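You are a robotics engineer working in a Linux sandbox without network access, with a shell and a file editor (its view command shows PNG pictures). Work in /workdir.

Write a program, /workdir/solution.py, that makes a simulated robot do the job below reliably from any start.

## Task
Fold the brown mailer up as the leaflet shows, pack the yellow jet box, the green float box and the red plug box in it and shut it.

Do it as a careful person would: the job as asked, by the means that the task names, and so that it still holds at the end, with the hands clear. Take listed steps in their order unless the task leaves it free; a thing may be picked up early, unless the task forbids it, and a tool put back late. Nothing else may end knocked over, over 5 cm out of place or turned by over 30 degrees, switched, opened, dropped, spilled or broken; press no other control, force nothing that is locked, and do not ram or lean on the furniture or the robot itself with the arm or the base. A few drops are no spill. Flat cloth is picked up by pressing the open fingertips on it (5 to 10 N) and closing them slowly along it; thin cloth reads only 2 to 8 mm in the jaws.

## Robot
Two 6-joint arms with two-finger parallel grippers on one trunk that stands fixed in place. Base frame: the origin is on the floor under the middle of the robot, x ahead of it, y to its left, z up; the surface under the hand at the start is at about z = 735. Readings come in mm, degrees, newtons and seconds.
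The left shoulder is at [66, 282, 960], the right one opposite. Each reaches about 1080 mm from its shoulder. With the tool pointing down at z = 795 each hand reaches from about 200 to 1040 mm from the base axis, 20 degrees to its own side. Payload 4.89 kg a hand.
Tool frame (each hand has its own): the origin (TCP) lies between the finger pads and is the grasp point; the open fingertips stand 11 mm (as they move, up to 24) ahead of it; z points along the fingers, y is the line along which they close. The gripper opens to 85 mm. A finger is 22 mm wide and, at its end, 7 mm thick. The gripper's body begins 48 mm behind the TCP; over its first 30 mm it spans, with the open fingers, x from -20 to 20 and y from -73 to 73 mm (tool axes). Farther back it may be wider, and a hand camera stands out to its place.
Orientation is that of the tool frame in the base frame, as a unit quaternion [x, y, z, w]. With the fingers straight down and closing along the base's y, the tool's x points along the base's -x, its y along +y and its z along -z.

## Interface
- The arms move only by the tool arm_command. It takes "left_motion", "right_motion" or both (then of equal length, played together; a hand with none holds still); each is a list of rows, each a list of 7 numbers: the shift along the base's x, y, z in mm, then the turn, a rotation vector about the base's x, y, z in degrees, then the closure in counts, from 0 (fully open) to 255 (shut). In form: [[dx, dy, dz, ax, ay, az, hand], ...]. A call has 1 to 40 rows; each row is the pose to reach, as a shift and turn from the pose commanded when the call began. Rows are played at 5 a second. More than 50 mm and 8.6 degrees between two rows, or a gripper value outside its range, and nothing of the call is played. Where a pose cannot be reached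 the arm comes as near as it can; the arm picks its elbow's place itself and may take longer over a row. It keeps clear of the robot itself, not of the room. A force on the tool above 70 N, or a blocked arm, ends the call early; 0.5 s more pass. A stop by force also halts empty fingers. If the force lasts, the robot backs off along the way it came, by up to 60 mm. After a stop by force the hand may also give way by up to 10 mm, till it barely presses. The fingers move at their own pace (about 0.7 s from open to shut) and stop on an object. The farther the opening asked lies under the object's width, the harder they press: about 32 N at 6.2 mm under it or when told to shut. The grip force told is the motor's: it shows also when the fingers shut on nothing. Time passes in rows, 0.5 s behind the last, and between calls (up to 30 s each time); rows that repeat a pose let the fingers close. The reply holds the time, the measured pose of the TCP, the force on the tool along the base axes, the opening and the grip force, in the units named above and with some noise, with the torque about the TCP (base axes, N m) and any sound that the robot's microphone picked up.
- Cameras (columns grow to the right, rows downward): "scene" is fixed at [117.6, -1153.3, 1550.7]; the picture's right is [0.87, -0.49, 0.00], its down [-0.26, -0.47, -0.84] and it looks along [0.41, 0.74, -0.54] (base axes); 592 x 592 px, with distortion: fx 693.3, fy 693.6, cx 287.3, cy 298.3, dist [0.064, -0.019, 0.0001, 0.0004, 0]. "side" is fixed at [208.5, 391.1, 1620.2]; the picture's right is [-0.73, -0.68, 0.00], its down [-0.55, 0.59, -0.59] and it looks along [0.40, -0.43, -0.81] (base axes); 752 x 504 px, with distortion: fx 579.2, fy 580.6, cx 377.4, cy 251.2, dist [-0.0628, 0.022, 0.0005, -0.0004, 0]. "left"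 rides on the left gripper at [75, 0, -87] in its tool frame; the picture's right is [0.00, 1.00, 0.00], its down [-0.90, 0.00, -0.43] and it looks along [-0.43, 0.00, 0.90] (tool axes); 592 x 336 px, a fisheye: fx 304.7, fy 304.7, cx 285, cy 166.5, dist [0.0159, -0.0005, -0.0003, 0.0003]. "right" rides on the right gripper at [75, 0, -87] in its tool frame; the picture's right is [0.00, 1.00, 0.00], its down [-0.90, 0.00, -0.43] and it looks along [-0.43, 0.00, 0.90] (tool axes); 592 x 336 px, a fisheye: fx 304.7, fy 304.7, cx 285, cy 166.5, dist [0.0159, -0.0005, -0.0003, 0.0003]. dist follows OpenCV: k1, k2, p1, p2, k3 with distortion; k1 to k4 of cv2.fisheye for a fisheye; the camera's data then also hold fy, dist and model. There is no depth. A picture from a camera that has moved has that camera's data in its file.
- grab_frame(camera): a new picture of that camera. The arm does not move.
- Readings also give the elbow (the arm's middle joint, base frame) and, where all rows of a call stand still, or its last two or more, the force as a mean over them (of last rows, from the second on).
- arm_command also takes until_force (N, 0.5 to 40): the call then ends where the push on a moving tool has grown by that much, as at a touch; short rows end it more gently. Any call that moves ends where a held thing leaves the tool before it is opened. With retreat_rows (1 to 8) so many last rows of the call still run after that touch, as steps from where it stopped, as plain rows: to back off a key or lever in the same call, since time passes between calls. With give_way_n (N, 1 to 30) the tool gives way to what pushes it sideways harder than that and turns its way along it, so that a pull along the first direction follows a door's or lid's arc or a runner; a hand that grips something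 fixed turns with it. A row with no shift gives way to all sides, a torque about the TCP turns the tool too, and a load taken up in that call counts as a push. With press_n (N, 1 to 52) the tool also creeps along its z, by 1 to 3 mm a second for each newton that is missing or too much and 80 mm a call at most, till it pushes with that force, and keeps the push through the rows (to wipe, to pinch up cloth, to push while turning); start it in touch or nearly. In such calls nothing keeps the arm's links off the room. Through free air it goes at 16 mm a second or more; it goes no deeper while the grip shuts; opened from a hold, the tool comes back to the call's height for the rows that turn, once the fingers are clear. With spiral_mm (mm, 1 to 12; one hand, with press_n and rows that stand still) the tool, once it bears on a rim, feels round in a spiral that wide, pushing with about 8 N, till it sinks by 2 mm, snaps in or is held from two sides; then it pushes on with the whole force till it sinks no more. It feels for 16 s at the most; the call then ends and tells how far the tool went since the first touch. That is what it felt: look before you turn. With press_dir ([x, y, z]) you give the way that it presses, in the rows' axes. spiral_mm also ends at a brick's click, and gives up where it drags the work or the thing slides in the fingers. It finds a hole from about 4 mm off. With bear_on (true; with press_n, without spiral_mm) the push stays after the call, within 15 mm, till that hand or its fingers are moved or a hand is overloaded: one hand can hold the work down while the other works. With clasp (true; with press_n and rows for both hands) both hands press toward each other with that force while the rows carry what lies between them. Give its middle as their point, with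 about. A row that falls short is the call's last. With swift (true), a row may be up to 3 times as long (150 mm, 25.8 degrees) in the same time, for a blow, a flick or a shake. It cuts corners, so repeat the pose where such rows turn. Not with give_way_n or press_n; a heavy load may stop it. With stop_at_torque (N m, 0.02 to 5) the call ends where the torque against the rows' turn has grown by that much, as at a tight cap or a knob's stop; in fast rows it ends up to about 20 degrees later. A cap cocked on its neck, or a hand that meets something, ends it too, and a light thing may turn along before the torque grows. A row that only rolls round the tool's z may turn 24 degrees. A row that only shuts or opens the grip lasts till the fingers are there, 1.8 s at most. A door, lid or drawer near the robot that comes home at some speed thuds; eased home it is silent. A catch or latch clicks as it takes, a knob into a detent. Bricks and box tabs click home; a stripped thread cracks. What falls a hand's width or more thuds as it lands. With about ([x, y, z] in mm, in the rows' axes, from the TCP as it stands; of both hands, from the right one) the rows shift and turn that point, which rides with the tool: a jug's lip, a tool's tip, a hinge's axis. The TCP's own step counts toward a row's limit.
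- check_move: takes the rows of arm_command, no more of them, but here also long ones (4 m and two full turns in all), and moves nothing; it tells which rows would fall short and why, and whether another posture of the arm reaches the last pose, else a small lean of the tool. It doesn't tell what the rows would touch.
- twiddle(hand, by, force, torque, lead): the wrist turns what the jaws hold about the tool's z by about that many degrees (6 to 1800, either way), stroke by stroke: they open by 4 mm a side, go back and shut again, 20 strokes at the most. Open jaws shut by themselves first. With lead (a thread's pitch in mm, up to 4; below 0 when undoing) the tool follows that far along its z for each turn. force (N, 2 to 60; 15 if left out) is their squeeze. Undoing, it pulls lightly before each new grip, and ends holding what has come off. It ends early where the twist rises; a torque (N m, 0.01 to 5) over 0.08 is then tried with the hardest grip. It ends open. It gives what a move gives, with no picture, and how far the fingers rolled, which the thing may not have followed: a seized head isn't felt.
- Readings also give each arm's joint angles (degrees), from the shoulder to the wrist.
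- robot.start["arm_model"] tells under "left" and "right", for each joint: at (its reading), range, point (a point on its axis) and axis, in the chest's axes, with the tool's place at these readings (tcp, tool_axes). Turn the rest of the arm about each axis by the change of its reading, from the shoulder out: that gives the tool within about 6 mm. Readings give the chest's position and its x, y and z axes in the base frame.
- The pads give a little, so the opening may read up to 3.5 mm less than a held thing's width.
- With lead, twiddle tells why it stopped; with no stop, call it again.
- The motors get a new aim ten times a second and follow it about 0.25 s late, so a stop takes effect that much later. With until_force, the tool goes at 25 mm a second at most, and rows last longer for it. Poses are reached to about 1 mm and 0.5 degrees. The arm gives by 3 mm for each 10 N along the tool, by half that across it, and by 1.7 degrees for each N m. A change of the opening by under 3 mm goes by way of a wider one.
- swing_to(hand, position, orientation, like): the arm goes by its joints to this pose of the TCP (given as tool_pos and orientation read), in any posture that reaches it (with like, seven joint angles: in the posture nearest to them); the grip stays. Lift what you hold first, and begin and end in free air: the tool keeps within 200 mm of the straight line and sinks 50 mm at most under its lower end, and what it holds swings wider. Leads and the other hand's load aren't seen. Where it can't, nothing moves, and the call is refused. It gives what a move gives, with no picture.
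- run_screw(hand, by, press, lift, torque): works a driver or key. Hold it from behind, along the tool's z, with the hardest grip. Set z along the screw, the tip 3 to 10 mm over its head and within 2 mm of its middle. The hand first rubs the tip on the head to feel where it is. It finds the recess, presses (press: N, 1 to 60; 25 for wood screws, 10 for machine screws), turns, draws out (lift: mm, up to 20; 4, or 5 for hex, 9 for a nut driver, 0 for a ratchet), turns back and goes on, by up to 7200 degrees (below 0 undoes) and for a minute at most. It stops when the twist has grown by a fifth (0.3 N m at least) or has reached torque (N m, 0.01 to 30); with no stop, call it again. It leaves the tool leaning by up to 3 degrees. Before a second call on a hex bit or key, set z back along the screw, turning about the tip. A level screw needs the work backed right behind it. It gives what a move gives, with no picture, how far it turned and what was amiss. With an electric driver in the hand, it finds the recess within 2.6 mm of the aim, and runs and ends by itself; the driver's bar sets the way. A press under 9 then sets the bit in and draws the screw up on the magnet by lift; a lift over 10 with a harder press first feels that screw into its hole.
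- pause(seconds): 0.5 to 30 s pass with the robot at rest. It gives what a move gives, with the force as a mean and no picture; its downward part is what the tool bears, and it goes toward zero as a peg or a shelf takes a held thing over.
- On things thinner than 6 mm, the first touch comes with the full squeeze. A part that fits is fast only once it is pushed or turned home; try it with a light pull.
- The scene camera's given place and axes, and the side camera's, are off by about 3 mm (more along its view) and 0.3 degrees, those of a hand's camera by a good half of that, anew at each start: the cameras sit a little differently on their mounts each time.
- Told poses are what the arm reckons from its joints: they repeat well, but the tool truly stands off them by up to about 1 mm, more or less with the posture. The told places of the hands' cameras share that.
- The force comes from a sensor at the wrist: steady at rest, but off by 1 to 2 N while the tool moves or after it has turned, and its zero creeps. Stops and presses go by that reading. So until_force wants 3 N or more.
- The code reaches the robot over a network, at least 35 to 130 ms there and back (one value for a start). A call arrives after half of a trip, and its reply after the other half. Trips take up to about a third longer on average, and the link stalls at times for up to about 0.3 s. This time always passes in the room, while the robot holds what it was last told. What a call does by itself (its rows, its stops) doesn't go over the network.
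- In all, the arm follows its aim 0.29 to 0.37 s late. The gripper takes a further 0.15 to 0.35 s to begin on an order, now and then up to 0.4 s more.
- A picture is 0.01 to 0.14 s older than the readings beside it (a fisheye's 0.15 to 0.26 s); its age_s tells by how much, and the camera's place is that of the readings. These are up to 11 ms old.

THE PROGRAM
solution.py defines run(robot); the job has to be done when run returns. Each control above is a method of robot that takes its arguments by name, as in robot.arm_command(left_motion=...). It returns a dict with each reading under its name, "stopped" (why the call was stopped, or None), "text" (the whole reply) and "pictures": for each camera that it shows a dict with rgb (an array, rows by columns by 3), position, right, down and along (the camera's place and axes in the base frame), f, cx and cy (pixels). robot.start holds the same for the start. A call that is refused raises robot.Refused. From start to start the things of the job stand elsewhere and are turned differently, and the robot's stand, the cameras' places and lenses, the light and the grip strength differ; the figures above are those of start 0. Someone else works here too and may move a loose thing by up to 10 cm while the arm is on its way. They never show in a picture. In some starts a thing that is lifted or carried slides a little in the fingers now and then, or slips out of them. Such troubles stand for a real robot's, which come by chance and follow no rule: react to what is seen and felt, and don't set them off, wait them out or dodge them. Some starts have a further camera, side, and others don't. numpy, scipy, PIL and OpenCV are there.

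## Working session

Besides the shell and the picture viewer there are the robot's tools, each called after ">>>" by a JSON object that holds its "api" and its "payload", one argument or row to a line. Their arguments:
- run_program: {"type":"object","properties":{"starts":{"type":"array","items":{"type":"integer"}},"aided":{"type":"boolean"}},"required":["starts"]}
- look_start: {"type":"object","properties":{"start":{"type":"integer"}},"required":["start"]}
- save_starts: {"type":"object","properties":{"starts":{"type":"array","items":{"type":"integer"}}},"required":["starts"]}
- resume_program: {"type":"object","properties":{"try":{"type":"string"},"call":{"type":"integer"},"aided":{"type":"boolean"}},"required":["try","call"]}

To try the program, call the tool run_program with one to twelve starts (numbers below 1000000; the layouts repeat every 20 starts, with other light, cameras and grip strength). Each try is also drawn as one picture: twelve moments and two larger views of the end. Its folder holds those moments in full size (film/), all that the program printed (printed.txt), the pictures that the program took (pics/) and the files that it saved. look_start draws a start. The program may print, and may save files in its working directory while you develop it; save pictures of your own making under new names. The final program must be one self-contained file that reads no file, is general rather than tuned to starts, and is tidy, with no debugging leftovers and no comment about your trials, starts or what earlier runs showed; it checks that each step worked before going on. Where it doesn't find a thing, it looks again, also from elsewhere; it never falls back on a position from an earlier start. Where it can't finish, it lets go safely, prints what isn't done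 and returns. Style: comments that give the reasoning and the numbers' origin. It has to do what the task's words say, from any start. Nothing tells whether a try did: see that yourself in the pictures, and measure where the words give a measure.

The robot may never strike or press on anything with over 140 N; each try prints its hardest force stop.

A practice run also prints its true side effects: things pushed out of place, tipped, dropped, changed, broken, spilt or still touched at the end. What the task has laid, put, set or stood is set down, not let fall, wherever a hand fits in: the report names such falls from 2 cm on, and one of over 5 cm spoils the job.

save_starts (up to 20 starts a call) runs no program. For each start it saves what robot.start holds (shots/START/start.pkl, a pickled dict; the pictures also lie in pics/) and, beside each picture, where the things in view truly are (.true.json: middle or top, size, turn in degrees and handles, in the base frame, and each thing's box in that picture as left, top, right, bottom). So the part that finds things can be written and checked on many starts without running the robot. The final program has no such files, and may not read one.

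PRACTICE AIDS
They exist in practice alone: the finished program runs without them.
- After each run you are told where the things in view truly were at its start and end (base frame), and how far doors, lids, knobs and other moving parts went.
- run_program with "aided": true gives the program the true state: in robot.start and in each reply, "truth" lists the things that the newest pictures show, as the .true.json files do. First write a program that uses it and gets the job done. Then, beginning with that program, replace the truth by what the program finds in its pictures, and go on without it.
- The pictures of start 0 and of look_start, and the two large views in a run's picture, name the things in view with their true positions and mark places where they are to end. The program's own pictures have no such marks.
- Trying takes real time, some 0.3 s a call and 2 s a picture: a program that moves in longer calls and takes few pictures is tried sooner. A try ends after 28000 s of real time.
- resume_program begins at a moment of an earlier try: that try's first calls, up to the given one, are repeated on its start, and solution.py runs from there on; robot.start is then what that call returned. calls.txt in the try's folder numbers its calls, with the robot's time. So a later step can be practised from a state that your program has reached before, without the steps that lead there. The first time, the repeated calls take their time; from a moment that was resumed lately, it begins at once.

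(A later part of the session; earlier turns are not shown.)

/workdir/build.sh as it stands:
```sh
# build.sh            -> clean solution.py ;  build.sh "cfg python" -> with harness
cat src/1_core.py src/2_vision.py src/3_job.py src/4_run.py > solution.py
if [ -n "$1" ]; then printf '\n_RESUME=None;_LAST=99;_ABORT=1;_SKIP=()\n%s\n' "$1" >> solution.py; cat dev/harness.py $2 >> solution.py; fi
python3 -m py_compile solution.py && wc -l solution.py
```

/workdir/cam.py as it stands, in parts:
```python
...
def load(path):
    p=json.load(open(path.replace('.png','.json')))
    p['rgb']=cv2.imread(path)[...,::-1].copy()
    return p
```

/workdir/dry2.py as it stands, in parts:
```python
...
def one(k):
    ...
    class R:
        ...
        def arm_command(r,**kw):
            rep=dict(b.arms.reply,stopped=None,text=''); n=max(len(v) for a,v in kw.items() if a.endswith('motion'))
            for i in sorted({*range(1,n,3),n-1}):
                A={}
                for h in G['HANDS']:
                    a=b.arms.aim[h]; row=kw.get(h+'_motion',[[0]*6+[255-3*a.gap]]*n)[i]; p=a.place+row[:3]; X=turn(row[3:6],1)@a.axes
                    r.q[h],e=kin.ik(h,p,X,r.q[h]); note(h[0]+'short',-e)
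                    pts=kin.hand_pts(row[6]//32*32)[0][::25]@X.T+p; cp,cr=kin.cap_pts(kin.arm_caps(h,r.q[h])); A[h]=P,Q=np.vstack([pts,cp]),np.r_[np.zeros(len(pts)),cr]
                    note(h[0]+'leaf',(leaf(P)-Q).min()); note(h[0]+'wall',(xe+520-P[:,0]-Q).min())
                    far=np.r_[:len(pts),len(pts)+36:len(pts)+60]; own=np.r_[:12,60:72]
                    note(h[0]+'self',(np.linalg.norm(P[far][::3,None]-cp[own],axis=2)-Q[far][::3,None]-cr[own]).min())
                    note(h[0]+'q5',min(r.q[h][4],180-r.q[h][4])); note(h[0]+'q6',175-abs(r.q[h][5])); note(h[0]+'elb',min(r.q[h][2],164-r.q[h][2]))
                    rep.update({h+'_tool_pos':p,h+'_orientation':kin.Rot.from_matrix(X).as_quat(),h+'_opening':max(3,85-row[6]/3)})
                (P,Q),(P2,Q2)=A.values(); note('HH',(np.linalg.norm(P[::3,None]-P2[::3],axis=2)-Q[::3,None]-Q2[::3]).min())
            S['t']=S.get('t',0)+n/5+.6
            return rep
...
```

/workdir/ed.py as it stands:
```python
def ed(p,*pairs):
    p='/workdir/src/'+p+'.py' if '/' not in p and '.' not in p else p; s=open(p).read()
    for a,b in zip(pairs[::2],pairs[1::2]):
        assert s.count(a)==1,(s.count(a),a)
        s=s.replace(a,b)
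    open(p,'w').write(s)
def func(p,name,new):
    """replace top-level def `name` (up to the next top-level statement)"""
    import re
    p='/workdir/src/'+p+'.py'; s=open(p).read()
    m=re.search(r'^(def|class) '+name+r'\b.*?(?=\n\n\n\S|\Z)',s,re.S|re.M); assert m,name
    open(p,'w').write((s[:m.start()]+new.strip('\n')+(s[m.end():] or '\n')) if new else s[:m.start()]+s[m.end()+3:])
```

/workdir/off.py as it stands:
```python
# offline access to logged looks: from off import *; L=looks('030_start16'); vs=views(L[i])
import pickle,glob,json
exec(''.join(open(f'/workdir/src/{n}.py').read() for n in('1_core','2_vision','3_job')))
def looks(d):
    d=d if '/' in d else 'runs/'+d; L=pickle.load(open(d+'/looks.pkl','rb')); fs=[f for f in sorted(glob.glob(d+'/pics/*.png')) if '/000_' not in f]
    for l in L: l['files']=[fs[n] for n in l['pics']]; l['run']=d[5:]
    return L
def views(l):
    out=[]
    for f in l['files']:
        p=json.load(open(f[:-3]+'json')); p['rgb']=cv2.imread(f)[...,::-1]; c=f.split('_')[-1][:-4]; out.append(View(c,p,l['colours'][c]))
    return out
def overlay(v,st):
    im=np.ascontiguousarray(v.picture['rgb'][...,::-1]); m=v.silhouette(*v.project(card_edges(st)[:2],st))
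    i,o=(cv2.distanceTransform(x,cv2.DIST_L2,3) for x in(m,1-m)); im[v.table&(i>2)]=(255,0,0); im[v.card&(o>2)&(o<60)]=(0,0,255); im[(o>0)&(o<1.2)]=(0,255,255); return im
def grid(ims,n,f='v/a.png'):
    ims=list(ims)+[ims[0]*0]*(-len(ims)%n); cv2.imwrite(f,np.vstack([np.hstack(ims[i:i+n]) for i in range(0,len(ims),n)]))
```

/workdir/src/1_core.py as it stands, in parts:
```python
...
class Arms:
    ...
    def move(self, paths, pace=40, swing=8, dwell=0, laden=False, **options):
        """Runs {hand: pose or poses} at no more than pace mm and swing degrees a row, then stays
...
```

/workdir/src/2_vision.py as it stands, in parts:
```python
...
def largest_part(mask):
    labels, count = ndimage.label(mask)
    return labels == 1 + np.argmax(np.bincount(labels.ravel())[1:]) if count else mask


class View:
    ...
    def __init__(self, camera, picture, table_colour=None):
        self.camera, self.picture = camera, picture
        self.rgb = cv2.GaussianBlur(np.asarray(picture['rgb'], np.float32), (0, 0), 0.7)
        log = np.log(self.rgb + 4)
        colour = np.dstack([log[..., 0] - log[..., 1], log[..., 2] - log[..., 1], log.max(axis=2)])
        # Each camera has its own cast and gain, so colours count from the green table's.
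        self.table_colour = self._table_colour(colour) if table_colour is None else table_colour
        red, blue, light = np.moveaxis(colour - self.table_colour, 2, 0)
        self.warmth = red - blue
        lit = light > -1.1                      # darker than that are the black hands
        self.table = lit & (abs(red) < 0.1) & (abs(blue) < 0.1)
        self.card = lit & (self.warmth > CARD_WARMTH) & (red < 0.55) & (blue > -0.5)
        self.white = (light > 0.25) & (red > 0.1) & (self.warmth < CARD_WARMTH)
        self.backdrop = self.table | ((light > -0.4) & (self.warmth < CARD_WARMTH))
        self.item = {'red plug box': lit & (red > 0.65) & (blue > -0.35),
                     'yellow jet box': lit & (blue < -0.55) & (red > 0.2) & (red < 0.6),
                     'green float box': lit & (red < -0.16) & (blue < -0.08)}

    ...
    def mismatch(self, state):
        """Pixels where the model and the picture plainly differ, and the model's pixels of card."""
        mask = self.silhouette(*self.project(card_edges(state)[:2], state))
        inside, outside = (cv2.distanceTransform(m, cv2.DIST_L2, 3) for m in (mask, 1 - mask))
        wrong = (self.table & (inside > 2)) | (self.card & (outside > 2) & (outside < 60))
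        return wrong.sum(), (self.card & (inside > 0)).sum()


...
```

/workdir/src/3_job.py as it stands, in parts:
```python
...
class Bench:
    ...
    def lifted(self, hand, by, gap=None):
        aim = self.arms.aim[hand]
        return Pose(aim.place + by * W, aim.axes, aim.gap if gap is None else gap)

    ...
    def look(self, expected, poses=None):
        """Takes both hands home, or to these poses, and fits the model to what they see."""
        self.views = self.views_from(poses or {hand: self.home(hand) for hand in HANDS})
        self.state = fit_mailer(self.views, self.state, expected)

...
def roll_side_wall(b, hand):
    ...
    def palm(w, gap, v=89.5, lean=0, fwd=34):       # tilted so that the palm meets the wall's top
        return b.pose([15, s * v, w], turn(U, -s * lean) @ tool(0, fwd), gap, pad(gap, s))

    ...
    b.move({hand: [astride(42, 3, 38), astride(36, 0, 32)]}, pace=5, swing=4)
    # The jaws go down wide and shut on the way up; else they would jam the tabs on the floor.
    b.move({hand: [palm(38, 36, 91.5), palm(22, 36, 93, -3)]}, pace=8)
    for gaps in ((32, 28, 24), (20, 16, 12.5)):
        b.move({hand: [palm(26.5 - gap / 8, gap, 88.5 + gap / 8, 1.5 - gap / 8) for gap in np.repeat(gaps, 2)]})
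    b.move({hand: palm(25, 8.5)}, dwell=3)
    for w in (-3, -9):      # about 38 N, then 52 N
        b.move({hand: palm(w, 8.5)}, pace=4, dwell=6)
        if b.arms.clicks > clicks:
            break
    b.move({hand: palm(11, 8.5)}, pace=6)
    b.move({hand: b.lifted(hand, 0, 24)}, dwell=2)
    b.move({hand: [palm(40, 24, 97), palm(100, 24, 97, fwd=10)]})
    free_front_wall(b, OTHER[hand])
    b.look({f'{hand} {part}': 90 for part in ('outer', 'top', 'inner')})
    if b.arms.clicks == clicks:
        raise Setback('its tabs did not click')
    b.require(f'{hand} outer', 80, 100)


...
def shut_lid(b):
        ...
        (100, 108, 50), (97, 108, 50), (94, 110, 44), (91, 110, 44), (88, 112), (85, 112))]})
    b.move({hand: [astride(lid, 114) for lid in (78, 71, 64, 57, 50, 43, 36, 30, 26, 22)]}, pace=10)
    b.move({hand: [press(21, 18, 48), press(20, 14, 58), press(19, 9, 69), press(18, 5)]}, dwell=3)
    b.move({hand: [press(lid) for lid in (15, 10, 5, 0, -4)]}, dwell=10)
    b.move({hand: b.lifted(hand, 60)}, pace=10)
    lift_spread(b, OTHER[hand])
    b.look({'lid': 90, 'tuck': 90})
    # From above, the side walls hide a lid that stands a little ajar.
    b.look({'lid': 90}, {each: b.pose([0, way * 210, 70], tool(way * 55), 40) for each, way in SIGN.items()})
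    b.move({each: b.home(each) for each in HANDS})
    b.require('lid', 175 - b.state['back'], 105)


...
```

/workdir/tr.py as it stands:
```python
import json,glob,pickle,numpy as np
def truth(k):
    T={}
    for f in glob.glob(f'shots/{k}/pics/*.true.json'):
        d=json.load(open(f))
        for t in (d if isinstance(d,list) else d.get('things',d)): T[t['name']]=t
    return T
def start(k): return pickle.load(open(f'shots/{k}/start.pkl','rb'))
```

View /workdir/runs/031_start14/film.png

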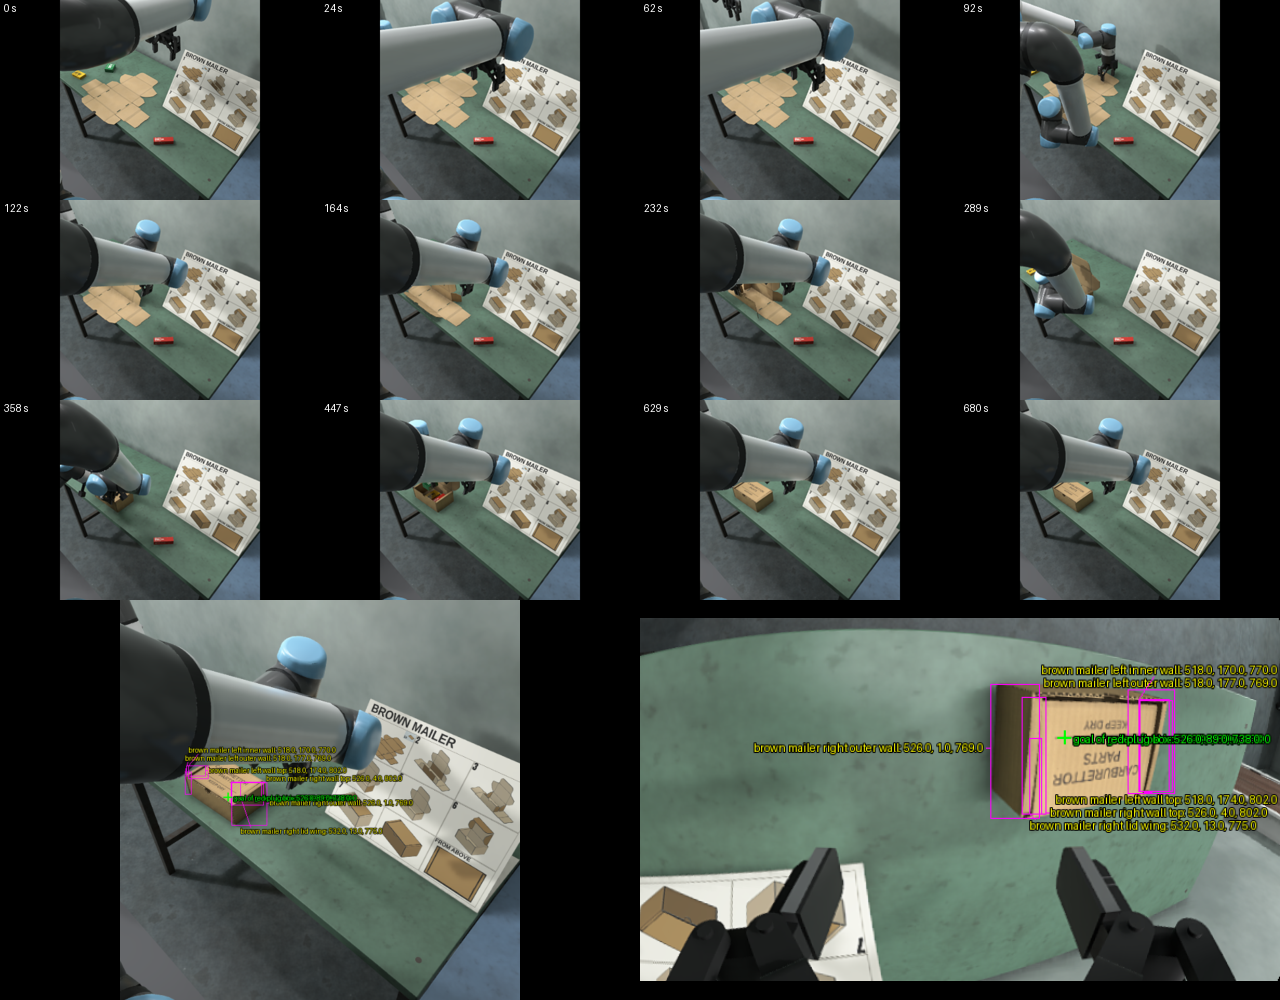

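```bash
cd /workdir && python3 -c "
from off import *
ims=[]
for r,n in (('031_start14',54),('031_start5',None),('031_start2',None)):
    L=looks(r); l=[l for l in L if l['pics'][0]==n][0] if n else L[-1]
    ims+=[overlay(v,l['result']) for v in views(l)]
grid(ims,2)
"; for k in 7 9 1 2 5; do grep LOOK runs/031_start$k/log.txt | tail -2; tail -12 runs/031_start$k/log.txt | grep -o " B=[0-9]*\| Lid=[0-9]* T=[0-9]*" | tr '\n' ' '; echo; done
```

```text
LOOK [88, 89] x+0.1 y-0.1 yaw-0.3 Lid=86/94 Lfe=83/90 Rfe=83/90 Rt=93/89 misfit=0.000
LOOK [90, 91] x+0.1 y-2.5 yaw-0.2 Lfe=82/90 Rfe=82/90 misfit=0.043
 B=88 
LOOK [82, 83] x-0.3 y+0.1 yaw-0.4 Lid=84/91 Lfe=83/90 Lbe=84/90 Rfe=83/90 Rbe=84/90 Rt=92/82 Ri=90/98 misfit=0.000
LOOK [84, 85] x-0.2 y-0.9 yaw-0.5 Lfe=82/90 Lbe=84/90 Li=93/86 Rfe=81/90 Rbe=84/90 Ro=85/90 Rt=89/82 Ri=90/98 misfit=0.051
 B=91 
LOOK [56, 57] x+0.4 y-0.7 yaw-0.3 Lid=83/91 Lfe=85/90 Lbe=85/90 Rfe=83/90 Rbe=85/90 misfit=0.000
LOOK [58, 59] x-0.0 y-2.7 yaw-0.1 Lfe=84/90 Lbe=85/90 Rfe=83/90 Rbe=85/90 misfit=0.044
 Lid=12 T=106  Lid=65 T=114  Lid=91 T=88  B=91 
LOOK [62, 63] x-0.0 y+0.4 yaw-0.6 Lid=84/91 Lfe=82/90 Lt=97/90 Rfe=82/90 Rbe=84/90 Rt=97/92 misfit=0.000
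LOOK [64, 65] x+0.1 y-0.9 yaw-0.5 Lfe=81/90 Lt=95/90 Rfe=81/90 Rbe=84/90 misfit=0.048
 Lid=11 T=107  Lid=66 T=115  Lid=91 T=88  B=91 
LOOK [64, 65] x+0.4 y+0.6 yaw+0.1 Lid=84/92 Lfe=82/90 Lt=97/92 Rfe=81/90 Rbe=84/90 Rt=97/92 misfit=0.006
LOOK [66, 67] x+0.2 y-1.0 yaw+0.1 Lfe=81/90 Rfe=79/90 Rbe=84/90 Ro=84/90 misfit=0.036
 Lid=10 T=107  Lid=68 T=113  Lid=92 T=88  B=91 
```

View /workdir/v/a.png

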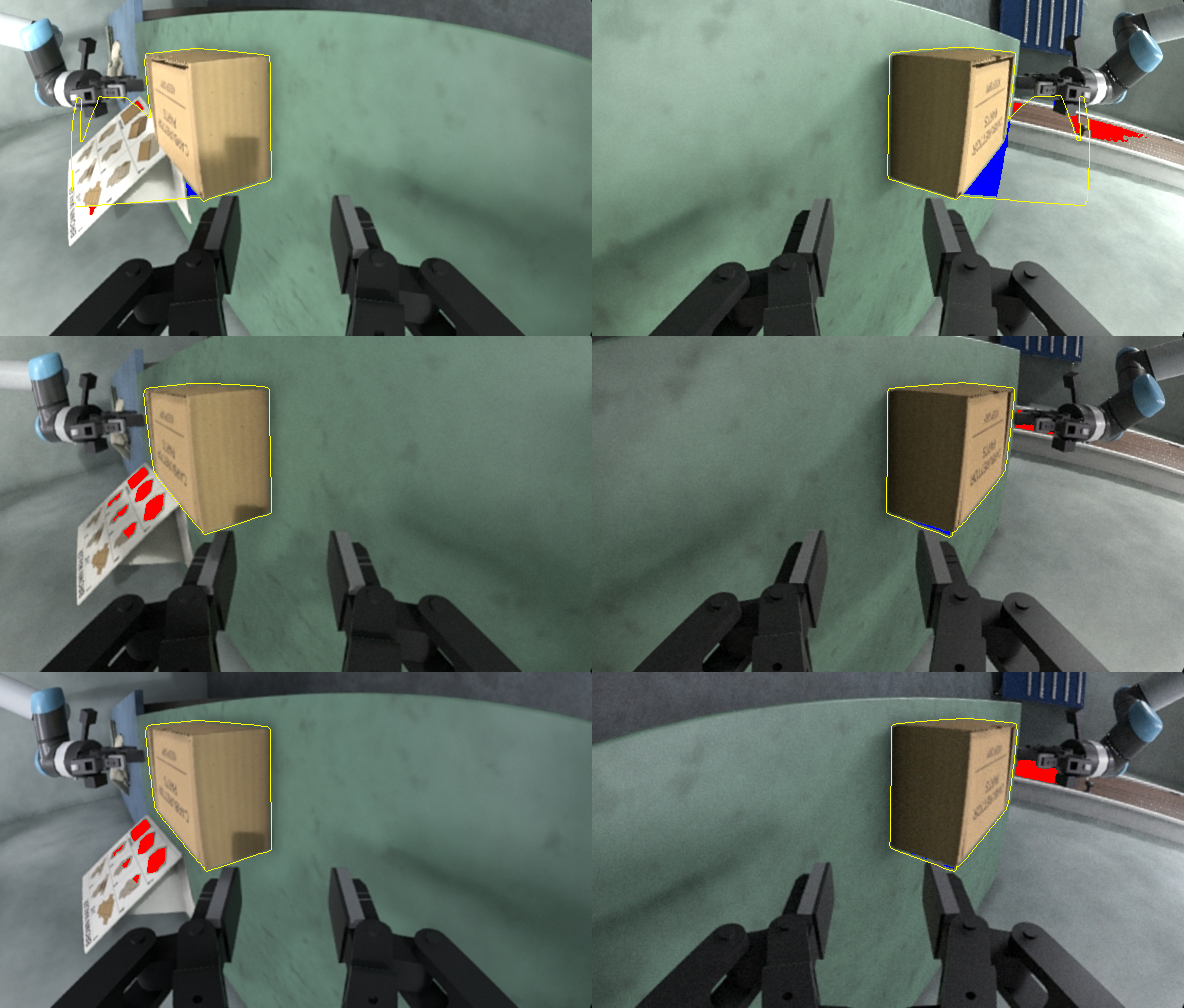

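```bash
cd /workdir && for k in 14 1; do sed -n '/STEP 7 /,/STEP 8 /p' runs/031_start$k/log.txt | sed -n '9,23p' | cut -c1-170; echo; done; for d in runs/030_start1[689] runs/031_*; do echo $d; grep -h "click" $d/log.txt | cut -c1-170; done
```

```text
132 roll_side_wa+25 t=278 |r[3,-161,69] e[-0.3,-0.3,0.3] F[-1,-1,-2] o30.0 Ri=34 Rt=12 Ro=39
133 roll_side_wa+28 t=280 |r[3,-109,67] e[-0.2,0.1,0.3] F[-1,-1,1] o61.9 Rbe=86 Ro=73
134 roll_side_wa+29 t=281 |r[3,-68,65] e[-0.4,-0.3,0.7] F[-1,-2,0] o61.9 Rbe=90 Ri=41 Rt=16 Ro=90 Rfe=90
135 roll_side_wa+30 t=284 |r[3,-69,55] e[-0.1,-0.2,1.2] F[0,-1,2] o42.0 Ri=75 Rt=34
136 roll_side_wa+31 t=286 |r[3,-74,35] e[-0.1,0.1,-0.2] F[-1,0,2] o32.4 y=88 Ri=118 Rt=26 Ro=89
137 roll_side_wa+33 t=289 |r[15,-76,21] e[-0.6,-0.9,0.9] F[-1,-1,5] o36.7 y=87 Ri=128 Ro=90
138 roll_side_wa+35 t=291 |l[-54,48,41] e[0.3,-0.2,3.4] F[3,-2,0] o2.9 |r[15,-78,24] e[-0.1,1.0,0.8] F[-2,1,2] o24.7 STOP:stopped in row 6 (right hand): the held thing le
139 roll_side_wa+35 t=292 |l[-53,48,41] e[0.6,-0.4,3.3] F[1,-1,8] o2.9 |r[15,-79,23] e[0.4,0.4,-0.0] F[-2,1,0] o24.7 
140 roll_side_wa+35 t=294 |r[16,-84,24] e[0.8,-0.2,-0.7] F[-2,3,1] o13.9 y=85 Ri=125 Rt=48
141 roll_side_wa+36 t=296 |r[15,-86,24] e[0.6,-0.6,-1.1] F[-1,2,1] o9.1 y=86 tilt=1 Ri=121 Rt=58
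142 roll_side_wa+38 t=300 |r[16,-86,15] e[1.1,-0.3,17.9] F[-2,-5,40] o9.6 TXT:heard: click, click x=524 tilt=0 Ri=99 Rt=82
143 roll_side_wa+41 t=301 |r[16,-86,15] e[1.1,-0.3,3.9] F[-1,-3,10] o9.6 x=523
144 roll_side_wa+42 t=303 |r[16,-86,16] e[0.7,-0.6,4.6] F[-1,1,1] o24.5 
145 roll_side_wa+43 t=305 |r[15,-85,99] e[-0.4,-0.3,-0.5] F[-1,1,0] o24.5 x=524
146 free_front_w+2 t=306 |l[-54,48,42] e[0.0,0.3,-0.2] F[2,-2,0] o2.9 x=522 y=87

129 roll_side_wa+25 t=275 |r[3,-160,69] e[0.1,-0.1,0.3] F[1,0,1] o30.0 y=41 Ri=33 Rt=14 Ro=37
130 roll_side_wa+28 t=276 |r[3,-109,67] e[-0.2,-0.3,0.3] F[0,0,2] o61.9 Ri=31 Ro=73
131 roll_side_wa+29 t=278 |r[3,-68,65] e[0.2,0.1,1.1] F[0,-1,1] o61.9 Ri=38 Rt=18 Rfe=90 Ro=90 Rbe=90
132 roll_side_wa+30 t=280 |r[3,-69,56] e[0.3,-0.1,1.7] F[1,0,2] o42.4 y=42 Ri=48 Rt=58
133 roll_side_wa+31 t=283 |r[3,-74,36] e[0.2,0.3,0.4] F[-2,1,1] o32.5 y=41 Rt=93 Ro=89
134 roll_side_wa+33 t=285 |r[16,-75,22] e[0.3,0.4,1.7] F[0,0,3] o36.5 Ri=61 Ro=90 Rbe=93
135 roll_side_wa+35 t=287 |r[14,-78,23] e[-0.8,0.9,-0.4] F[-1,3,-3] o24.3 y=40 yaw=-2 Ri=76 Rt=88 Rbe=90
136 roll_side_wa+35 t=290 |l[-53,48,42] e[1.3,0.1,3.8] F[-2,-1,4] o2.9 |r[15,-84,25] e[-0.1,0.2,-0.2] F[0,1,-2] o12.7 STOP:stopped in row 6 (right hand): the held thing l
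137 roll_side_wa+35 t=291 |l[-53,48,42] e[1.1,0.1,3.8] F[-1,1,11] o2.9 |r[15,-84,25] e[-0.1,0.2,-0.1] F[0,0,-2] o12.7 
138 roll_side_wa+36 t=293 |r[15,-85,25] e[-0.2,-0.0,-0.2] F[-1,1,-1] o9.1 Ri=110
139 roll_side_wa+38 t=294 |l[-53,48,42] e[0.8,-0.3,4.3] F[-2,0,5] o2.9 |r[15,-86,19] e[0.3,-0.6,21.5] F[0,0,-4] o9.7 STOP:stopped in row 4 (right hand): the held thing le
140 roll_side_wa+38 t=298 |l[-53,48,42] e[1.2,-0.5,3.7] F[0,-2,11] o2.9 |r[14,-85,13] e[-0.2,0.1,16.1] F[-3,-4,30] o9.1 tilt=0 Ri=89 Rt=92
141 roll_side_wa+41 t=299 |r[14,-85,14] e[-0.5,0.3,2.8] F[0,0,1] o9.7 
142 roll_side_wa+42 t=300 |r[15,-84,14] e[0.1,0.9,2.9] F[2,0,2] o23.9 
143 roll_side_wa+43 t=302 |r[14,-85,102] e[-0.7,0.3,1.9] F[-1,1,-1] o23.9 

runs/030_start16
172 roll_side_wa+35 t=336 |l[-53,47,42] e[0.9,-0.6,3.6] F[1,-2,8] o2.7 |r[15,-85,15] e[0.6,-0.1,14.4] F[-1,-2,27] o9.4 TXT:heard: click, click Rt=81 Ri=99
199 roll_side_wa+35 t=386 |l[16,85,16] e[0.6,-0.7,15.4] F[-2,0,34] o9.8 TXT:heard: click, click Li=94 Lt=86
runs/030_start18
SETBACK lock the right side wall its tabs did not click
184 roll_side_wa+35 t=372 |r[14,-85,13] e[-0.4,0.3,13.1] F[-1,-2,32] o9.7 TXT:heard: click, click Ri=92 Rt=88
211 roll_side_wa+35 t=424 |l[14,85,14] e[-0.5,-0.3,14.3] F[-1,1,1] o9.7 |r[-53,-48,42] e[0.9,-0.1,4.3] F[0,-1,6] o2.9 STOP:stopped in row 9 (left hand): the held thing le
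runs/030_start19
144 roll_side_wa+35 t=289 |l[-53,47,43] e[0.6,-0.4,4.8] F[5,8,-1] o3.3 |r[16,-85,18] e[0.7,0.0,17.9] F[1,0,0] o9.6 STOP:stopped in row 5 (right hand): the held thing left
171 roll_side_wa+35 t=339 |l[14,85,15] e[-0.9,-0.0,14.5] F[-2,1,2] o9.6 |r[-53,-48,42] e[0.7,0.6,4.2] F[-2,1,4] o3.0 STOP:stopped in row 7 (left hand): the held thing lef
runs/031_start1
139 roll_side_wa+38 t=294 |l[-53,48,42] e[0.8,-0.3,4.3] F[-2,0,5] o2.9 |r[15,-86,19] e[0.3,-0.6,21.5] F[0,0,-4] o9.7 STOP:stopped in row 4 (right hand): the held thing le
167 roll_side_wa+38 t=346 |l[15,85,17] e[0.1,0.1,20.0] F[0,0,-2] o9.7 |r[-53,-48,43] e[0.8,-0.4,5.3] F[0,-1,3] o2.9 STOP:stopped in row 5 (left hand): the held thing left
runs/031_start14
142 roll_side_wa+38 t=300 |r[16,-86,15] e[1.1,-0.3,17.9] F[-2,-5,40] o9.6 TXT:heard: click, click x=524 tilt=0 Ri=99 Rt=82
170 roll_side_wa+38 t=354 |l[15,86,14] e[-0.2,0.2,16.9] F[-4,3,42] o9.6 TXT:heard: click, click tilt=0 Li=92 Lt=89
runs/031_start2
154 roll_side_wa+36 t=317 |r[15,-85,25] e[-0.1,0.3,-0.2] F[-1,1,-1] o9.6 TXT:heard: click, click yaw=-2 Rt=80
183 roll_side_wa+38 t=375 |l[15,86,13] e[0.7,0.4,16.2] F[-1,3,36] o9.6 |r[-53,-48,42] e[0.7,0.2,3.9] F[1,0,7] o2.9 TXT:heard: click, click Li=89 Lt=91
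runs/031_start5
177 roll_side_wa+38 t=366 |l[-53,47,41] e[0.4,-0.9,3.3] F[-3,0,5] o2.8 |r[14,-85,14] e[-0.8,0.1,16.6] F[-1,1,4] o9.7 STOP:stopped in row 9 (right hand): the held thing le
206 roll_side_wa+38 t=423 |l[14,86,13] e[-0.6,0.3,16.2] F[1,0,1] o9.7 |r[-54,-47,41] e[-0.4,0.5,2.8] F[0,-2,-1] o2.8 STOP:stopped in row 10 (left hand): the held thing le
runs/031_start7
234 roll_side_wa+38 t=496 |l[-53,47,41] e[0.6,-0.8,3.4] F[1,-4,10] o2.7 |r[15,-86,13] e[-0.2,-0.5,16.0] F[0,0,35] o9.7 TXT:heard: click, click Ri=90 Rt=90 F=89
262 roll_side_wa+38 t=550 |l[14,85,13] e[0.1,-0.6,15.9] F[-1,4,4] o10.0 |r[-53,-48,42] e[0.9,0.1,4.2] F[2,-5,2] o3.2 STOP:stopped in row 13 (left hand): the held thing le
runs/031_start9
223 roll_side_wa+38 t=463 |r[15,-86,15] e[0.2,-0.3,17.9] F[-1,-7,39] o9.7 TXT:heard: click, click Ri=98 Rt=82
249 roll_side_wa+38 t=510 |l[15,85,15] e[0.6,0.1,17.8] F[2,-2,1] o18.5 |r[-53,-48,41] e[0.6,-0.3,3.2] F[-5,-5,1] o2.9 STOP:stopped in row 6 (left hand): the held thing le
```

```bash
cd /workdir && python3 - <<'E'
from ed import *
ed('2_vision',"wrong = (self.table & (inside > 2)) | (self.card & (outside > 2) & (outside < 60))\n        return wrong.sum(), (self.card & (inside > 0)).sum()",
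"wrong = (self.table & (inside > 2)) | (self.mailer & (outside > 2) & (outside < 60))\n        return wrong.sum(), (self.mailer & (inside > 0)).sum()",
"        self.white = (light","        self.mailer = largest_part(self.card)   # not its drawings on the leaflet\n        self.white = (light")
ed('3_job',"b.look({'lid': 90}, {each:","b.look({}, {each:")
s=open('src/3_job.py').read()
open('bak/3_job_pre.py','w').write(s)
ed('3_job',"""        if b.arms.clicks > clicks:
            break
    b.move({hand: palm(11, 8.5)}, pace=6)
    b.move({hand: b.lifted(hand, 0, 24)}, dwell=2)
""","""    b.move({hand: palm(11, 8.5)}, pace=6)
    b.move({hand: b.lifted(hand, 0, 24)}, dwell=2)
    b.move({hand: palm(18, 24, 97)}, pace=4)
    b.move({hand: palm(-3, 24, 97)}, pace=4, dwell=6)
    b.move({hand: palm(18, 24, 97)}, pace=4)
    b.move({hand: palm(18, 30, 108, -10)}, pace=4)
    b.move({hand: palm(0, 30, 108, -10)}, pace=4, dwell=6)
    b.move({hand: palm(22, 30, 108, -10)}, pace=4)
""")
E
sh build.sh "_RESUME=('031_start14',7);_LAST=7"
```

```text
1284 solution.py
```

>>> {"api": "resume_program", "payload": {
  "try": "031_start14",
  "call": 124,
  "aided": true
}}

```text
start 14: the program ran to its end; ended at 333 s after 38 calls; force stops 0; side effects: none; picture: runs/032_start14/film.png
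truly, at the start (base frame, mm): brown mailer middle [510.0, 83.0, 736.0], turned -90.0 degrees; yellow jet box middle [510.0, 402.0, 743.0], turned -81.0 degrees; brown mailer inside top [514.0, 83.0, 738.0], turned -90.0 degrees; green float box middle [678.0, 319.0, 747.0], turned -146.0 degrees; red plug box middle [494.0, -287.0, 746.0], turned -45.0 degrees; brown mailer left inner wall middle [509.0, 275.0, 736.0], turned to 0.0 degrees (shut 90.0, open 0.0); brown mailer left wall top middle [509.0, 240.0, 736.0], turned to 0.0 degrees (shut 90.0, open 0.0); brown mailer left outer wall middle [510.0, 204.0, 736.0], turned to -0.0 degrees (shut 90.0, open 0.0); brown mailer left front ear middle [425.0, 192.0, 736.0], turned to -0.0 degrees (shut 90.0, open 0.0); brown mailer left back ear middle [595.0, 192.0, 736.0], turned to 0.0 degrees (shut 90.0, open 0.0); brown mailer left lid wing middle [681.0, 184.0, 736.0], turned to 0.0 degrees (shut 90.0, open 0.0); mailer leaflet middle [747.0, -348.0, 868.0], turned -91.0 degrees; brown mailer right back ear middle [595.0, -25.0, 736.0], turned to 0.0 degrees (shut 90.0, open 0.0); brown mailer front wall middle [424.0, 83.0, 736.0], turned to -0.0 degrees (shut 90.0, open 0.0); brown mailer right lid wing middle [682.0, -17.0, 736.0], turned to 0.0 degrees (shut 90.0, open 0.0); brown mailer back wall middle [597.0, 83.0, 736.0], turned to -0.0 degrees (shut 90.0, open 0.0)
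truly, at the end (base frame, mm): brown mailer middle [523.0, 87.0, 736.0], turned -88.0 degrees; yellow jet box middle [510.0, 460.0, 743.0], turned 0.0 degrees; brown mailer inside top [527.0, 87.0, 738.0], turned -88.0 degrees; green float box middle [672.0, 365.0, 747.0], turned 180.0 degrees; red plug box middle [494.0, -287.0, 746.0], turned -45.0 degrees; brown mailer right lid wing middle [590.0, -12.0, 854.0], turned to 0.0 degrees (shut 90.0, open 0.0); brown mailer left lid wing middle [583.0, 190.0, 854.0], turned to 0.0 degrees (shut 90.0, open 0.0); brown mailer right wall top middle [526.0, 2.0, 801.0], turned to 93.0 degrees (shut 90.0, open 0.0); brown mailer left inner wall middle [516.0, 279.0, 737.0], turned to 0.7 degrees (shut 90.0, open 0.0); brown mailer right outer wall middle [526.0, -2.0, 769.0], turned to 89.6 degrees (shut 90.0, open 0.0); brown mailer left wall top middle [518.0, 244.0, 737.0], turned to -0.6 degrees (shut 90.0, open 0.0); brown mailer right front ear middle [496.0, 1.0, 768.0], turned to 89.5 degrees (shut 90.0, open 0.0); brown mailer right inner wall middle [526.0, 5.0, 769.0], turned to 86.4 degrees (shut 90.0, open 0.0); brown mailer left front ear middle [490.0, 171.0, 768.0], turned to 88.9 degrees (shut 90.0, open 0.0); brown mailer left back ear middle [553.0, 175.0, 770.0], turned to 84.5 degrees (shut 90.0, open 0.0); brown mailer right back ear middle [559.0, 3.0, 770.0], turned to 89.4 degrees (shut 90.0, open 0.0)
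truly, parts that move: brown mailer left inner wall turns from 90 (shut) to 0 (open) degrees: 0 at the start, 0 to 1 on the way, 0.7 at the end; brown mailer left wall top turns from 90 (shut) to 0 (open) degrees: 0 at the start, -0.9 to 0 on the way, -0.6 at the end; brown mailer left outer wall turns from 90 (shut) to 0 (open) degrees: -0 at the start, -0 to 0.4 on the way, 0.3 at the end; brown mailer left front ear turns from 90 (shut) to 0 (open) degrees: -0 at the start, -70 to 161 on the way, 88.9 at the end; brown mailer left back ear turns from 90 (shut) to 0 (open) degrees: 0 at the start, -74.4 to 153.1 on the way, 84.5 at the end; brown mailer left lid wing turns from 90 (shut) to 0 (open) degrees: 0 at the start, 0 to 0.1 on the way, 0 at the end; brown mailer right back ear turns from 90 (shut) to 0 (open) degrees: 0 at the start, -74.4 to 153.6 on the way, 89.4 at the end; brown mailer front wall turns from 90 (shut) to 0 (open) degrees: -0 at the start, -0 to 160.7 on the way, 89.8 at the end
```

```bash
cd /workdir && d=$(ls -d runs/* | tail -1); echo $d; tail -n +10 $d/log.txt | cut -c1-190
```

```text
runs/032_start14
133 roll_side_wa+28 t=279 |r[2,-109,67] e[-0.5,-0.2,-0.0] F[0,-1,0] o62.9 Rbe=86 Ro=73
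134 roll_side_wa+29 t=280 |r[2,-68,65] e[-0.5,-0.1,0.6] F[0,-2,0] o62.9 Ri=41 Rfe=90 Rt=16 Rbe=90 Ro=90
135 roll_side_wa+30 t=283 |r[3,-69,55] e[-0.0,0.1,1.0] F[-1,0,2] o42.0 y=88 yaw=3 Ri=80 Rt=29
136 roll_side_wa+31 t=286 |r[2,-74,36] e[-0.6,0.3,0.5] F[-1,-1,1] o30.7 y=87 yaw=2 Ri=122 Rt=23
137 roll_side_wa+33 t=288 |r[16,-75,22] e[-0.0,-0.3,1.4] F[-1,-1,5] o36.7 Ri=131
138 roll_side_wa+35 t=290 |l[-53,47,41] e[0.3,-0.9,3.4] F[2,-2,5] o2.9 |r[15,-78,23] e[-0.1,0.9,0.2] F[-2,2,3] o25.2 STOP:stopped in row 6 (right hand): the held thing left the tool; the com
139 roll_side_wa+35 t=292 |l[-53,47,41] e[0.4,-0.9,3.3] F[3,-2,1] o2.9 |r[15,-79,23] e[0.2,0.6,0.3] F[-2,1,1] o24.5 STOP:stopped in row 1 (right hand): the held thing left the tool; the comm
140 roll_side_wa+35 t=292 |l[-54,47,41] e[0.2,-0.9,3.3] F[2,-4,8] o2.9 |r[15,-79,23] e[0.1,0.6,0.3] F[-2,1,0] o24.5 
141 roll_side_wa+35 t=294 |l[-54,47,41] e[-0.1,-0.7,3.3] F[2,-1,1] o2.9 |r[15,-81,24] e[-0.2,3.0,-1.6] F[-1,0,0] o18.0 STOP:stopped in row 4 (right hand): the held thing left the tool; the c
142 roll_side_wa+35 t=296 |l[-53,47,41] e[0.6,-1.2,3.3] F[2,-3,8] o2.9 |r[15,-83,25] e[-0.3,0.4,-0.4] F[-1,2,0] o14.4 x=523 Ri=125 Rt=48
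143 roll_side_wa+36 t=298 |l[-53,47,41] e[0.6,-1.1,3.4] F[2,-2,1] o2.9 |r[15,-84,25] e[-0.1,0.9,0.1] F[-2,0,1] o12.5 STOP:stopped in row 4 (right hand): the held thing left the tool; the com
144 roll_side_wa+36 t=300 |l[-54,48,41] e[0.3,-0.4,3.2] F[2,-3,8] o2.9 |r[15,-85,25] e[-0.2,0.4,-0.1] F[-1,1,0] o10.1 y=87 Ri=121 Rt=58
145 roll_side_wa+38 t=302 |l[-54,48,41] e[0.0,-0.2,3.3] F[2,-1,0] o2.9 |r[14,-85,14] e[-0.7,0.2,17.1] F[-3,1,3] o9.6 STOP:stopped in row 8 (right hand): the held thing left the tool; the com
146 roll_side_wa+38 t=305 |l[-53,48,41] e[0.4,-0.2,3.2] F[2,0,9] o2.9 |r[15,-85,13] e[0.3,0.5,15.9] F[-2,-2,39] o9.1 Ri=88 Rt=92
147 roll_side_wa+38 t=308 |r[15,-85,13] e[0.2,0.6,21.5] F[-7,-5,54] o9.1 
148 roll_side_wa+39 t=309 |r[15,-85,13] e[0.5,0.5,2.3] F[-3,1,11] o9.6 
149 roll_side_wa+40 t=312 |r[15,-85,14] e[0.1,0.6,2.7] F[-1,2,0] o24.5 
150 roll_side_wa+41 t=313 |r[16,-85,18] e[1.0,-0.1,-0.5] F[-2,1,0] o24.5 
151 roll_side_wa+42 t=316 |r[15,-84,13] e[0.3,1.2,16.1] F[-4,-2,40] o24.5 
152 roll_side_wa+43 t=318 |r[16,-85,18] e[0.5,0.2,-0.4] F[0,1,1] o24.5 
153 roll_side_wa+44 t=319 |r[16,-93,16] e[0.9,0.2,0.7] F[-2,1,4] o30.5 
154 roll_side_wa+45 t=322 |r[16,-91,13] e[0.4,1.7,16.5] F[-6,-2,40] o30.5 Ri=86 Rt=94
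155 roll_side_wa+46 t=324 |r[17,-93,18] e[1.3,-0.0,-0.8] F[-2,1,0] o30.5 
156 roll_side_wa+47 t=326 |r[16,-85,99] e[0.7,0.3,-0.9] F[0,0,0] o24.5 
157 free_front_w+2 t=327 |l[-54,48,42] e[0.4,0.5,-0.4] F[3,-2,0] o2.9 x=522
158 free_front_w+2 t=328 |l[-53,48,42] e[1.2,-0.3,-0.4] F[2,-1,0] o30.0 x=523
159 free_front_w+2 t=329 |l[-54,48,97] e[0.1,0.1,-0.3] F[2,-1,0] o30.0 
160 look+2 t=333 |l[-9,195,184] e[1.0,-0.1,-0.7] F[1,1,0] o85.2 |r[-9,-195,184] e[0.9,-0.1,-1.1] F[-1,1,0] o85.2 
LOOK [0, 1] x-0.6 y-0.2 yaw+0.2  misfit=0.009
```

```bash
cd /workdir && cp bak/3_job_pre.py src/3_job.py && python3 - <<'E'
from ed import *
ed('3_job',"""    b.move({hand: b.lifted(hand, 0, 24)}, dwell=2)
    b.move({hand: [palm(40, 24, 97), palm(100, 24, 97, fwd=10)]})
""","""    b.move({hand: b.lifted(hand, 0, 24)}, dwell=2)
    if b.arms.clicks > clicks:      # they click 1 mm short of home; a push on the inner edge seats them
        b.move({hand: [palm(w, 30, 108, -10) for w in (18, 0, 0, 0, 0, 0, 22)]}, pace=4)
    b.move({hand: [palm(40, 24, 97), palm(100, 24, 97, fwd=10)]})
""")
ed('dry2.py',"rep=dict(b.arms.reply,stopped=None,text='')","rep=dict(b.arms.reply,stopped=None,text='heard: click')")
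E
OMP_NUM_THREADS=1 python3 dry2.py '[2,5,6,14,18,19]' v | grep -e == -e lock; sed -n '/STEP 10 /,/STEP 11 /p' runs/031_start2/log.txt | cut -c1-200 | head -34; grep -B8 -A3 "SETBACK lay" runs/031_start2/log.txt | cut -c1-200
```

```text
== 2 xe=570.0 yl=-130.0 xl=295.0
  lock the right side wall: lshort=0 lleaf=356 lwall=408 lself=256 lq5=72 lq6=94 lelb=54 rshort=0 rleaf=191 rwall=395 rself=265 rq5=35 rq6=147 relb=58 HH=47 t=47
  lock the left side wall: lshort=0 lleaf=324 lwall=395 lself=239 lq5=36 lq6=148 lelb=45 rshort=0 rleaf=254 rwall=408 rself=281 rq5=72 rq6=112 relb=69 HH=43 t=47
== 5 xe=380 yl=-140.0 xl=265.0
  lock the right side wall: lshort=0 lleaf=328 lwall=367 lself=172 lq5=73 lq6=95 lelb=31 rshort=0 rleaf=148 rwall=372 rself=160 rq5=36 rq6=135 relb=28 HH=47 t=47
  lock the left side wall: lshort=0 lleaf=297 lwall=348 lself=141 lq5=38 lq6=138 lelb=23 rshort=0 rleaf=215 rwall=393 rself=231 rq5=73 rq6=123 relb=43 HH=43 t=47
== 6 xe=375.0 yl=-250.0 xl=250.0
  lock the right side wall: lshort=0 lleaf=331 lwall=386 lself=213 lq5=72 lq6=113 lelb=40 rshort=0 rleaf=127 rwall=373 rself=153 rq5=35 rq6=149 relb=27 HH=47 t=47
  lock the left side wall: lshort=0 lleaf=299 lwall=373 lself=156 lq5=35 lq6=144 lelb=28 rshort=0 rleaf=201 rwall=386 rself=191 rq5=72 rq6=108 relb=35 HH=43 t=47
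== 14 xe=420.0 yl=-140.0 xl=230.0
  lock the right side wall: lshort=0 lleaf=315 lwall=398 lself=187 lq5=72 lq6=99 lelb=34 rshort=0 rleaf=125 rwall=385 rself=189 rq5=35 rq6=141 relb=34 HH=47 t=47
  lock the left side wall: lshort=0 lleaf=285 lwall=385 lself=160 lq5=36 lq6=143 lelb=27 rshort=0 rleaf=197 rwall=398 rself=246 rq5=72 rq6=117 relb=47 HH=43 t=47
== 18 xe=370.0 yl=-285.0 xl=330.0
  lock the right side wall: lshort=0 lleaf=367 lwall=386 lself=224 lq5=72 lq6=117 lelb=41 rshort=0 rleaf=204 rwall=373 rself=148 rq5=36 rq6=144 relb=24 HH=47 t=47
  lock the left side wall: lshort=0 lleaf=334 lwall=373 lself=157 lq5=35 lq6=140 lelb=28 rshort=0 rleaf=266 rwall=386 rself=172 rq5=72 rq6=103 relb=31 HH=43 t=47
== 19 xe=525.0 yl=-225.0 xl=305.0
  lock the right side wall: lshort=0 lleaf=363 lwall=404 lself=260 lq5=72 lq6=105 lelb=55 rshort=0 rleaf=199 rwall=391 rself=242 rq5=35 rq6=153 relb=48 HH=47 t=47
  lock the left side wall: lshort=0 lleaf=330 lwall=391 lself=242 lq5=35 lq6=153 lelb=48 rshort=0 rleaf=262 rwall=404 rself=260 rq5=72 rq6=105 relb=55 HH=43 t=47
STEP 10 pack the yellow jet box try 0 call 210 real 670
211 carry_in+5 t=421 |l[210,273,185] e[-0.5,-0.5,0.3] F[0,0,0] o85.2 
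212 aim_at_item+4 t=422 |l[210,274,130] e[-0.4,0.1,0.3] F[0,0,0] o85.2 
213 aim_at_item+6 t=424 |l[210,274,130] e[-0.5,0.2,0.2] F[0,0,0] o85.2 
ITEM 44 yel [0.9 0.5 0. ]
215 aim_at_item+14 t=425 |l[196,283,72] e[0.0,-0.5,0.2] F[0,0,0] o75.1 
216 aim_at_item+15 t=427 |l[196,284,32] e[0.1,0.2,0.4] F[0,0,1] o75.1 
217 aim_at_item+6 t=429 |l[196,284,32] e[0.1,0.2,0.3] F[0,0,0] o75.1 
ITEM 45 yel [-0.4 -0.1  0. ]
219 pick+4 t=431 |l[194,283,2] e[-0.2,-0.0,0.2] F[0,0,0] o75.1 
220 pick+6 t=434 |l[194,283,2] e[-0.2,-0.1,0.4] F[0,0,0] o44.5 yel=[855,380,744,0,0]
221 carry_in+9 t=437 |l[-6,156,84] e[-9.0,139.3,4.1] F[0,1,-1] o0.0 |r[-10,-194,185] e[-0.5,0.9,0.0] F[0,1,0] o84.8 STOP:stopped in row 16 (left hand): the held thing left the tool; the comma yel=[691
SETBACK pack the yellow jet box stopped in row 16 (left hand): the held thing left the tool; the commanded pose is now the measured one
222 let_go+7 t=439 |l[-6,157,85] e[0.2,0.9,1.0] F[0,0,0] o20.0 
223 let_go+8 t=440 |l[-5,158,145] e[0.4,1.9,0.9] F[0,0,0] o20.0 
224 let_go+9 t=442 |l[-5,158,301] e[0.3,1.4,1.0] F[0,0,-1] o20.0 
225 let_go+7 t=443 |r[-10,-195,185] e[0.0,-0.1,0.1] F[1,1,-1] o84.8 
226 let_go+8 t=445 |r[-10,-214,242] e[0.0,-1.0,0.4] F[1,1,-1] o84.8 
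227 let_go+9 t=446 |r[-10,-215,301] e[-0.5,-1.0,-0.2] F[1,1,-1] o84.8 
228 let_go+12 t=448 |l[-16,216,301] e[0.1,1.3,0.8] F[0,0,0] o84.8 |r[-3,-216,300] e[-0.0,-0.5,0.1] F[1,0,-1] o84.8 
229 look+2 t=450 |l[-10,196,186] e[0.3,1.1,0.9] F[1,0,-1] o84.8 |r[-10,-196,185] e[-0.3,-0.8,0.0] F[0,1,0] o84.8 
LOOK [46, 47] x-0.4 y-0.3 yaw-0.7  misfit=0.027
STEP 10 pack the yellow jet box try 1 call 231 real 707
232 carry_in+5 t=453 |l[32,226,186] e[0.2,1.1,1.0] F[0,0,0] o84.8 
233 aim_at_item+4 t=454 |l[32,220,131] e[-0.0,1.6,0.9] F[0,0,0] o84.8 
234 aim_at_item+6 t=455 |l[32,220,131] e[-0.1,1.7,1.0] F[1,0,0] o84.8 
ITEM 48 yel [ 1.1 -0.2  0. ]
236 aim_at_item+14 t=457 |l[34,225,73] e[0.5,0.8,1.0] F[0,0,0] o74.8 
237 aim_at_item+15 t=460 |l[35,225,33] e[0.6,1.1,1.0] F[0,0,0] o74.8 
238 aim_at_item+6 t=461 |l[34,225,33] e[0.5,1.1,1.0] F[0,0,0] o74.8 
ITEM 49 yel [ 0.5 -0.5 -1. ]
240 pick+4 t=464 |l[33,225,3] e[0.0,1.4,0.7] F[0,0,0] o74.8 
241 pick+6 t=466 |l[34,225,3] e[0.1,1.3,1.1] F[0,0,2] o44.5 yel=[692,327,743,-2,0]
242 carry_in+9 t=469 |l[3,18,81] e[0.1,0.8,0.8] F[0,0,0] o44.5 yel=[655,121,821,-2,0]
8 park+11 t=11 |l[-229,207,300] e[-0.0,0.2,-0.3] F[0,0,0] o85.2 |r[63,-281,300] e[-0.1,0.2,-0.2] F[0,0,0] o85.2 
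9 aim_at_item+4 t=13 |r[62,-282,130] e[-0.7,-0.1,0.2] F[0,0,0] o85.2 
10 aim_at_item+6 t=15 |r[63,-282,131] e[0.3,-0.5,0.5] F[0,1,0] o85.2 
ITEM 4 red [-4.1 -0.9  0. ]
12 aim_at_item+14 t=16 |r[56,-290,76] e[-0.3,0.2,-0.1] F[1,0,1] o52.0 
13 aim_at_item+15 t=19 |r[56,-290,36] e[-0.0,0.2,0.1] F[-1,1,0] o52.0 red=[742,-298,746,0,0]
14 aim_at_item+6 t=20 |r[56,-290,36] e[-0.0,0.2,0.1] F[-1,1,0] o52.0 
ITEM 5 red None
SETBACK lay the blank ready the red plug box is not where it was last seen
16 let_go+7 t=22 |l[-229,207,300] e[0.0,0.0,0.0] F[0,0,0] o85.2 
17 let_go+8 t=23 |l[-228,207,360] e[0.3,0.0,-0.1] F[0,0,0] o85.2 
18 let_go+9 t=24 |l[-228,207,359] e[0.3,0.0,-0.3] F[0,1,0] o85.2 
```

```bash
cd /workdir && python3 - <<'E'
import pickle,glob
for d in sorted(glob.glob('runs/03[01]_*')):
    o=d[5:]
    for i in (14,15):
        try: s=pickle.load(open(f'{d}/step{i}.pkl','rb'))
        except: continue
        st,T=s['state'],s['truth']
        o+=' | '+' '.join(f"{k}={st[k]:.1f}/{T[k]:.1f}" for k in('back','lid','tuck'))+f" open={180-st['back']-st['lid']:.1f}/{180-T['back']-T['lid']:.1f}"
    print(o)
E
```

```text
030_start16 | back=86.1/84.8 lid=-0.9/1.3 tuck=6.0/3.2 open=94.7/93.9 | back=84.1/83.1 lid=-17.5/-16.3 tuck=67.6/67.1 open=113.3/113.2
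030_start18 | back=84.2/83.9 lid=1.3/1.3 tuck=5.2/4.5 open=94.4/94.8 | back=83.7/83.7 lid=-15.9/-16.8 tuck=66.8/67.2 open=112.2/113.1
030_start19 | back=84.4/84.5 lid=1.9/1.4 tuck=4.2/3.9 open=93.7/94.1 | back=83.7/84.1 lid=-15.5/-16.5 tuck=66.8/66.8 open=111.8/112.4
030_start7
030_start9
031_start1 | back=87.0/85.4 lid=-1.1/1.5 tuck=7.4/4.4 open=94.1/93.1 | back=84.9/84.0 lid=-16.1/-15.5 tuck=66.8/66.1 open=111.2/111.5
031_start14 | back=86.5/84.5 lid=-1.9/1.3 tuck=6.9/4.5 open=95.4/94.2 | back=84.8/83.5 lid=-17.6/-15.9 tuck=67.6/67.1 open=112.9/112.4
031_start2 | back=86.2/85.8 lid=0.3/0.6 tuck=5.6/4.7 open=93.4/93.6 | back=86.6/86.2 lid=-16.2/-16.0 tuck=66.9/66.6 open=109.6/109.8
031_start5 | back=85.0/85.1 lid=2.0/1.3 tuck=5.4/5.1 open=93.0/93.6 | back=84.4/84.5 lid=-15.7/-16.5 tuck=66.7/66.7 open=111.4/112.0
031_start7 | back=86.3/85.3 lid=-0.4/1.0 tuck=6.9/4.8 open=94.1/93.7 | back=85.2/84.5 lid=-18.1/-17.4 tuck=68.6/68.0 open=112.9/112.9
031_start9 | back=85.7/85.1 lid=0.5/1.3 tuck=4.7/3.8 open=93.8/93.6 | back=85.1/84.6 lid=-16.6/-16.1 tuck=66.9/66.6 open=111.5/111.5
```

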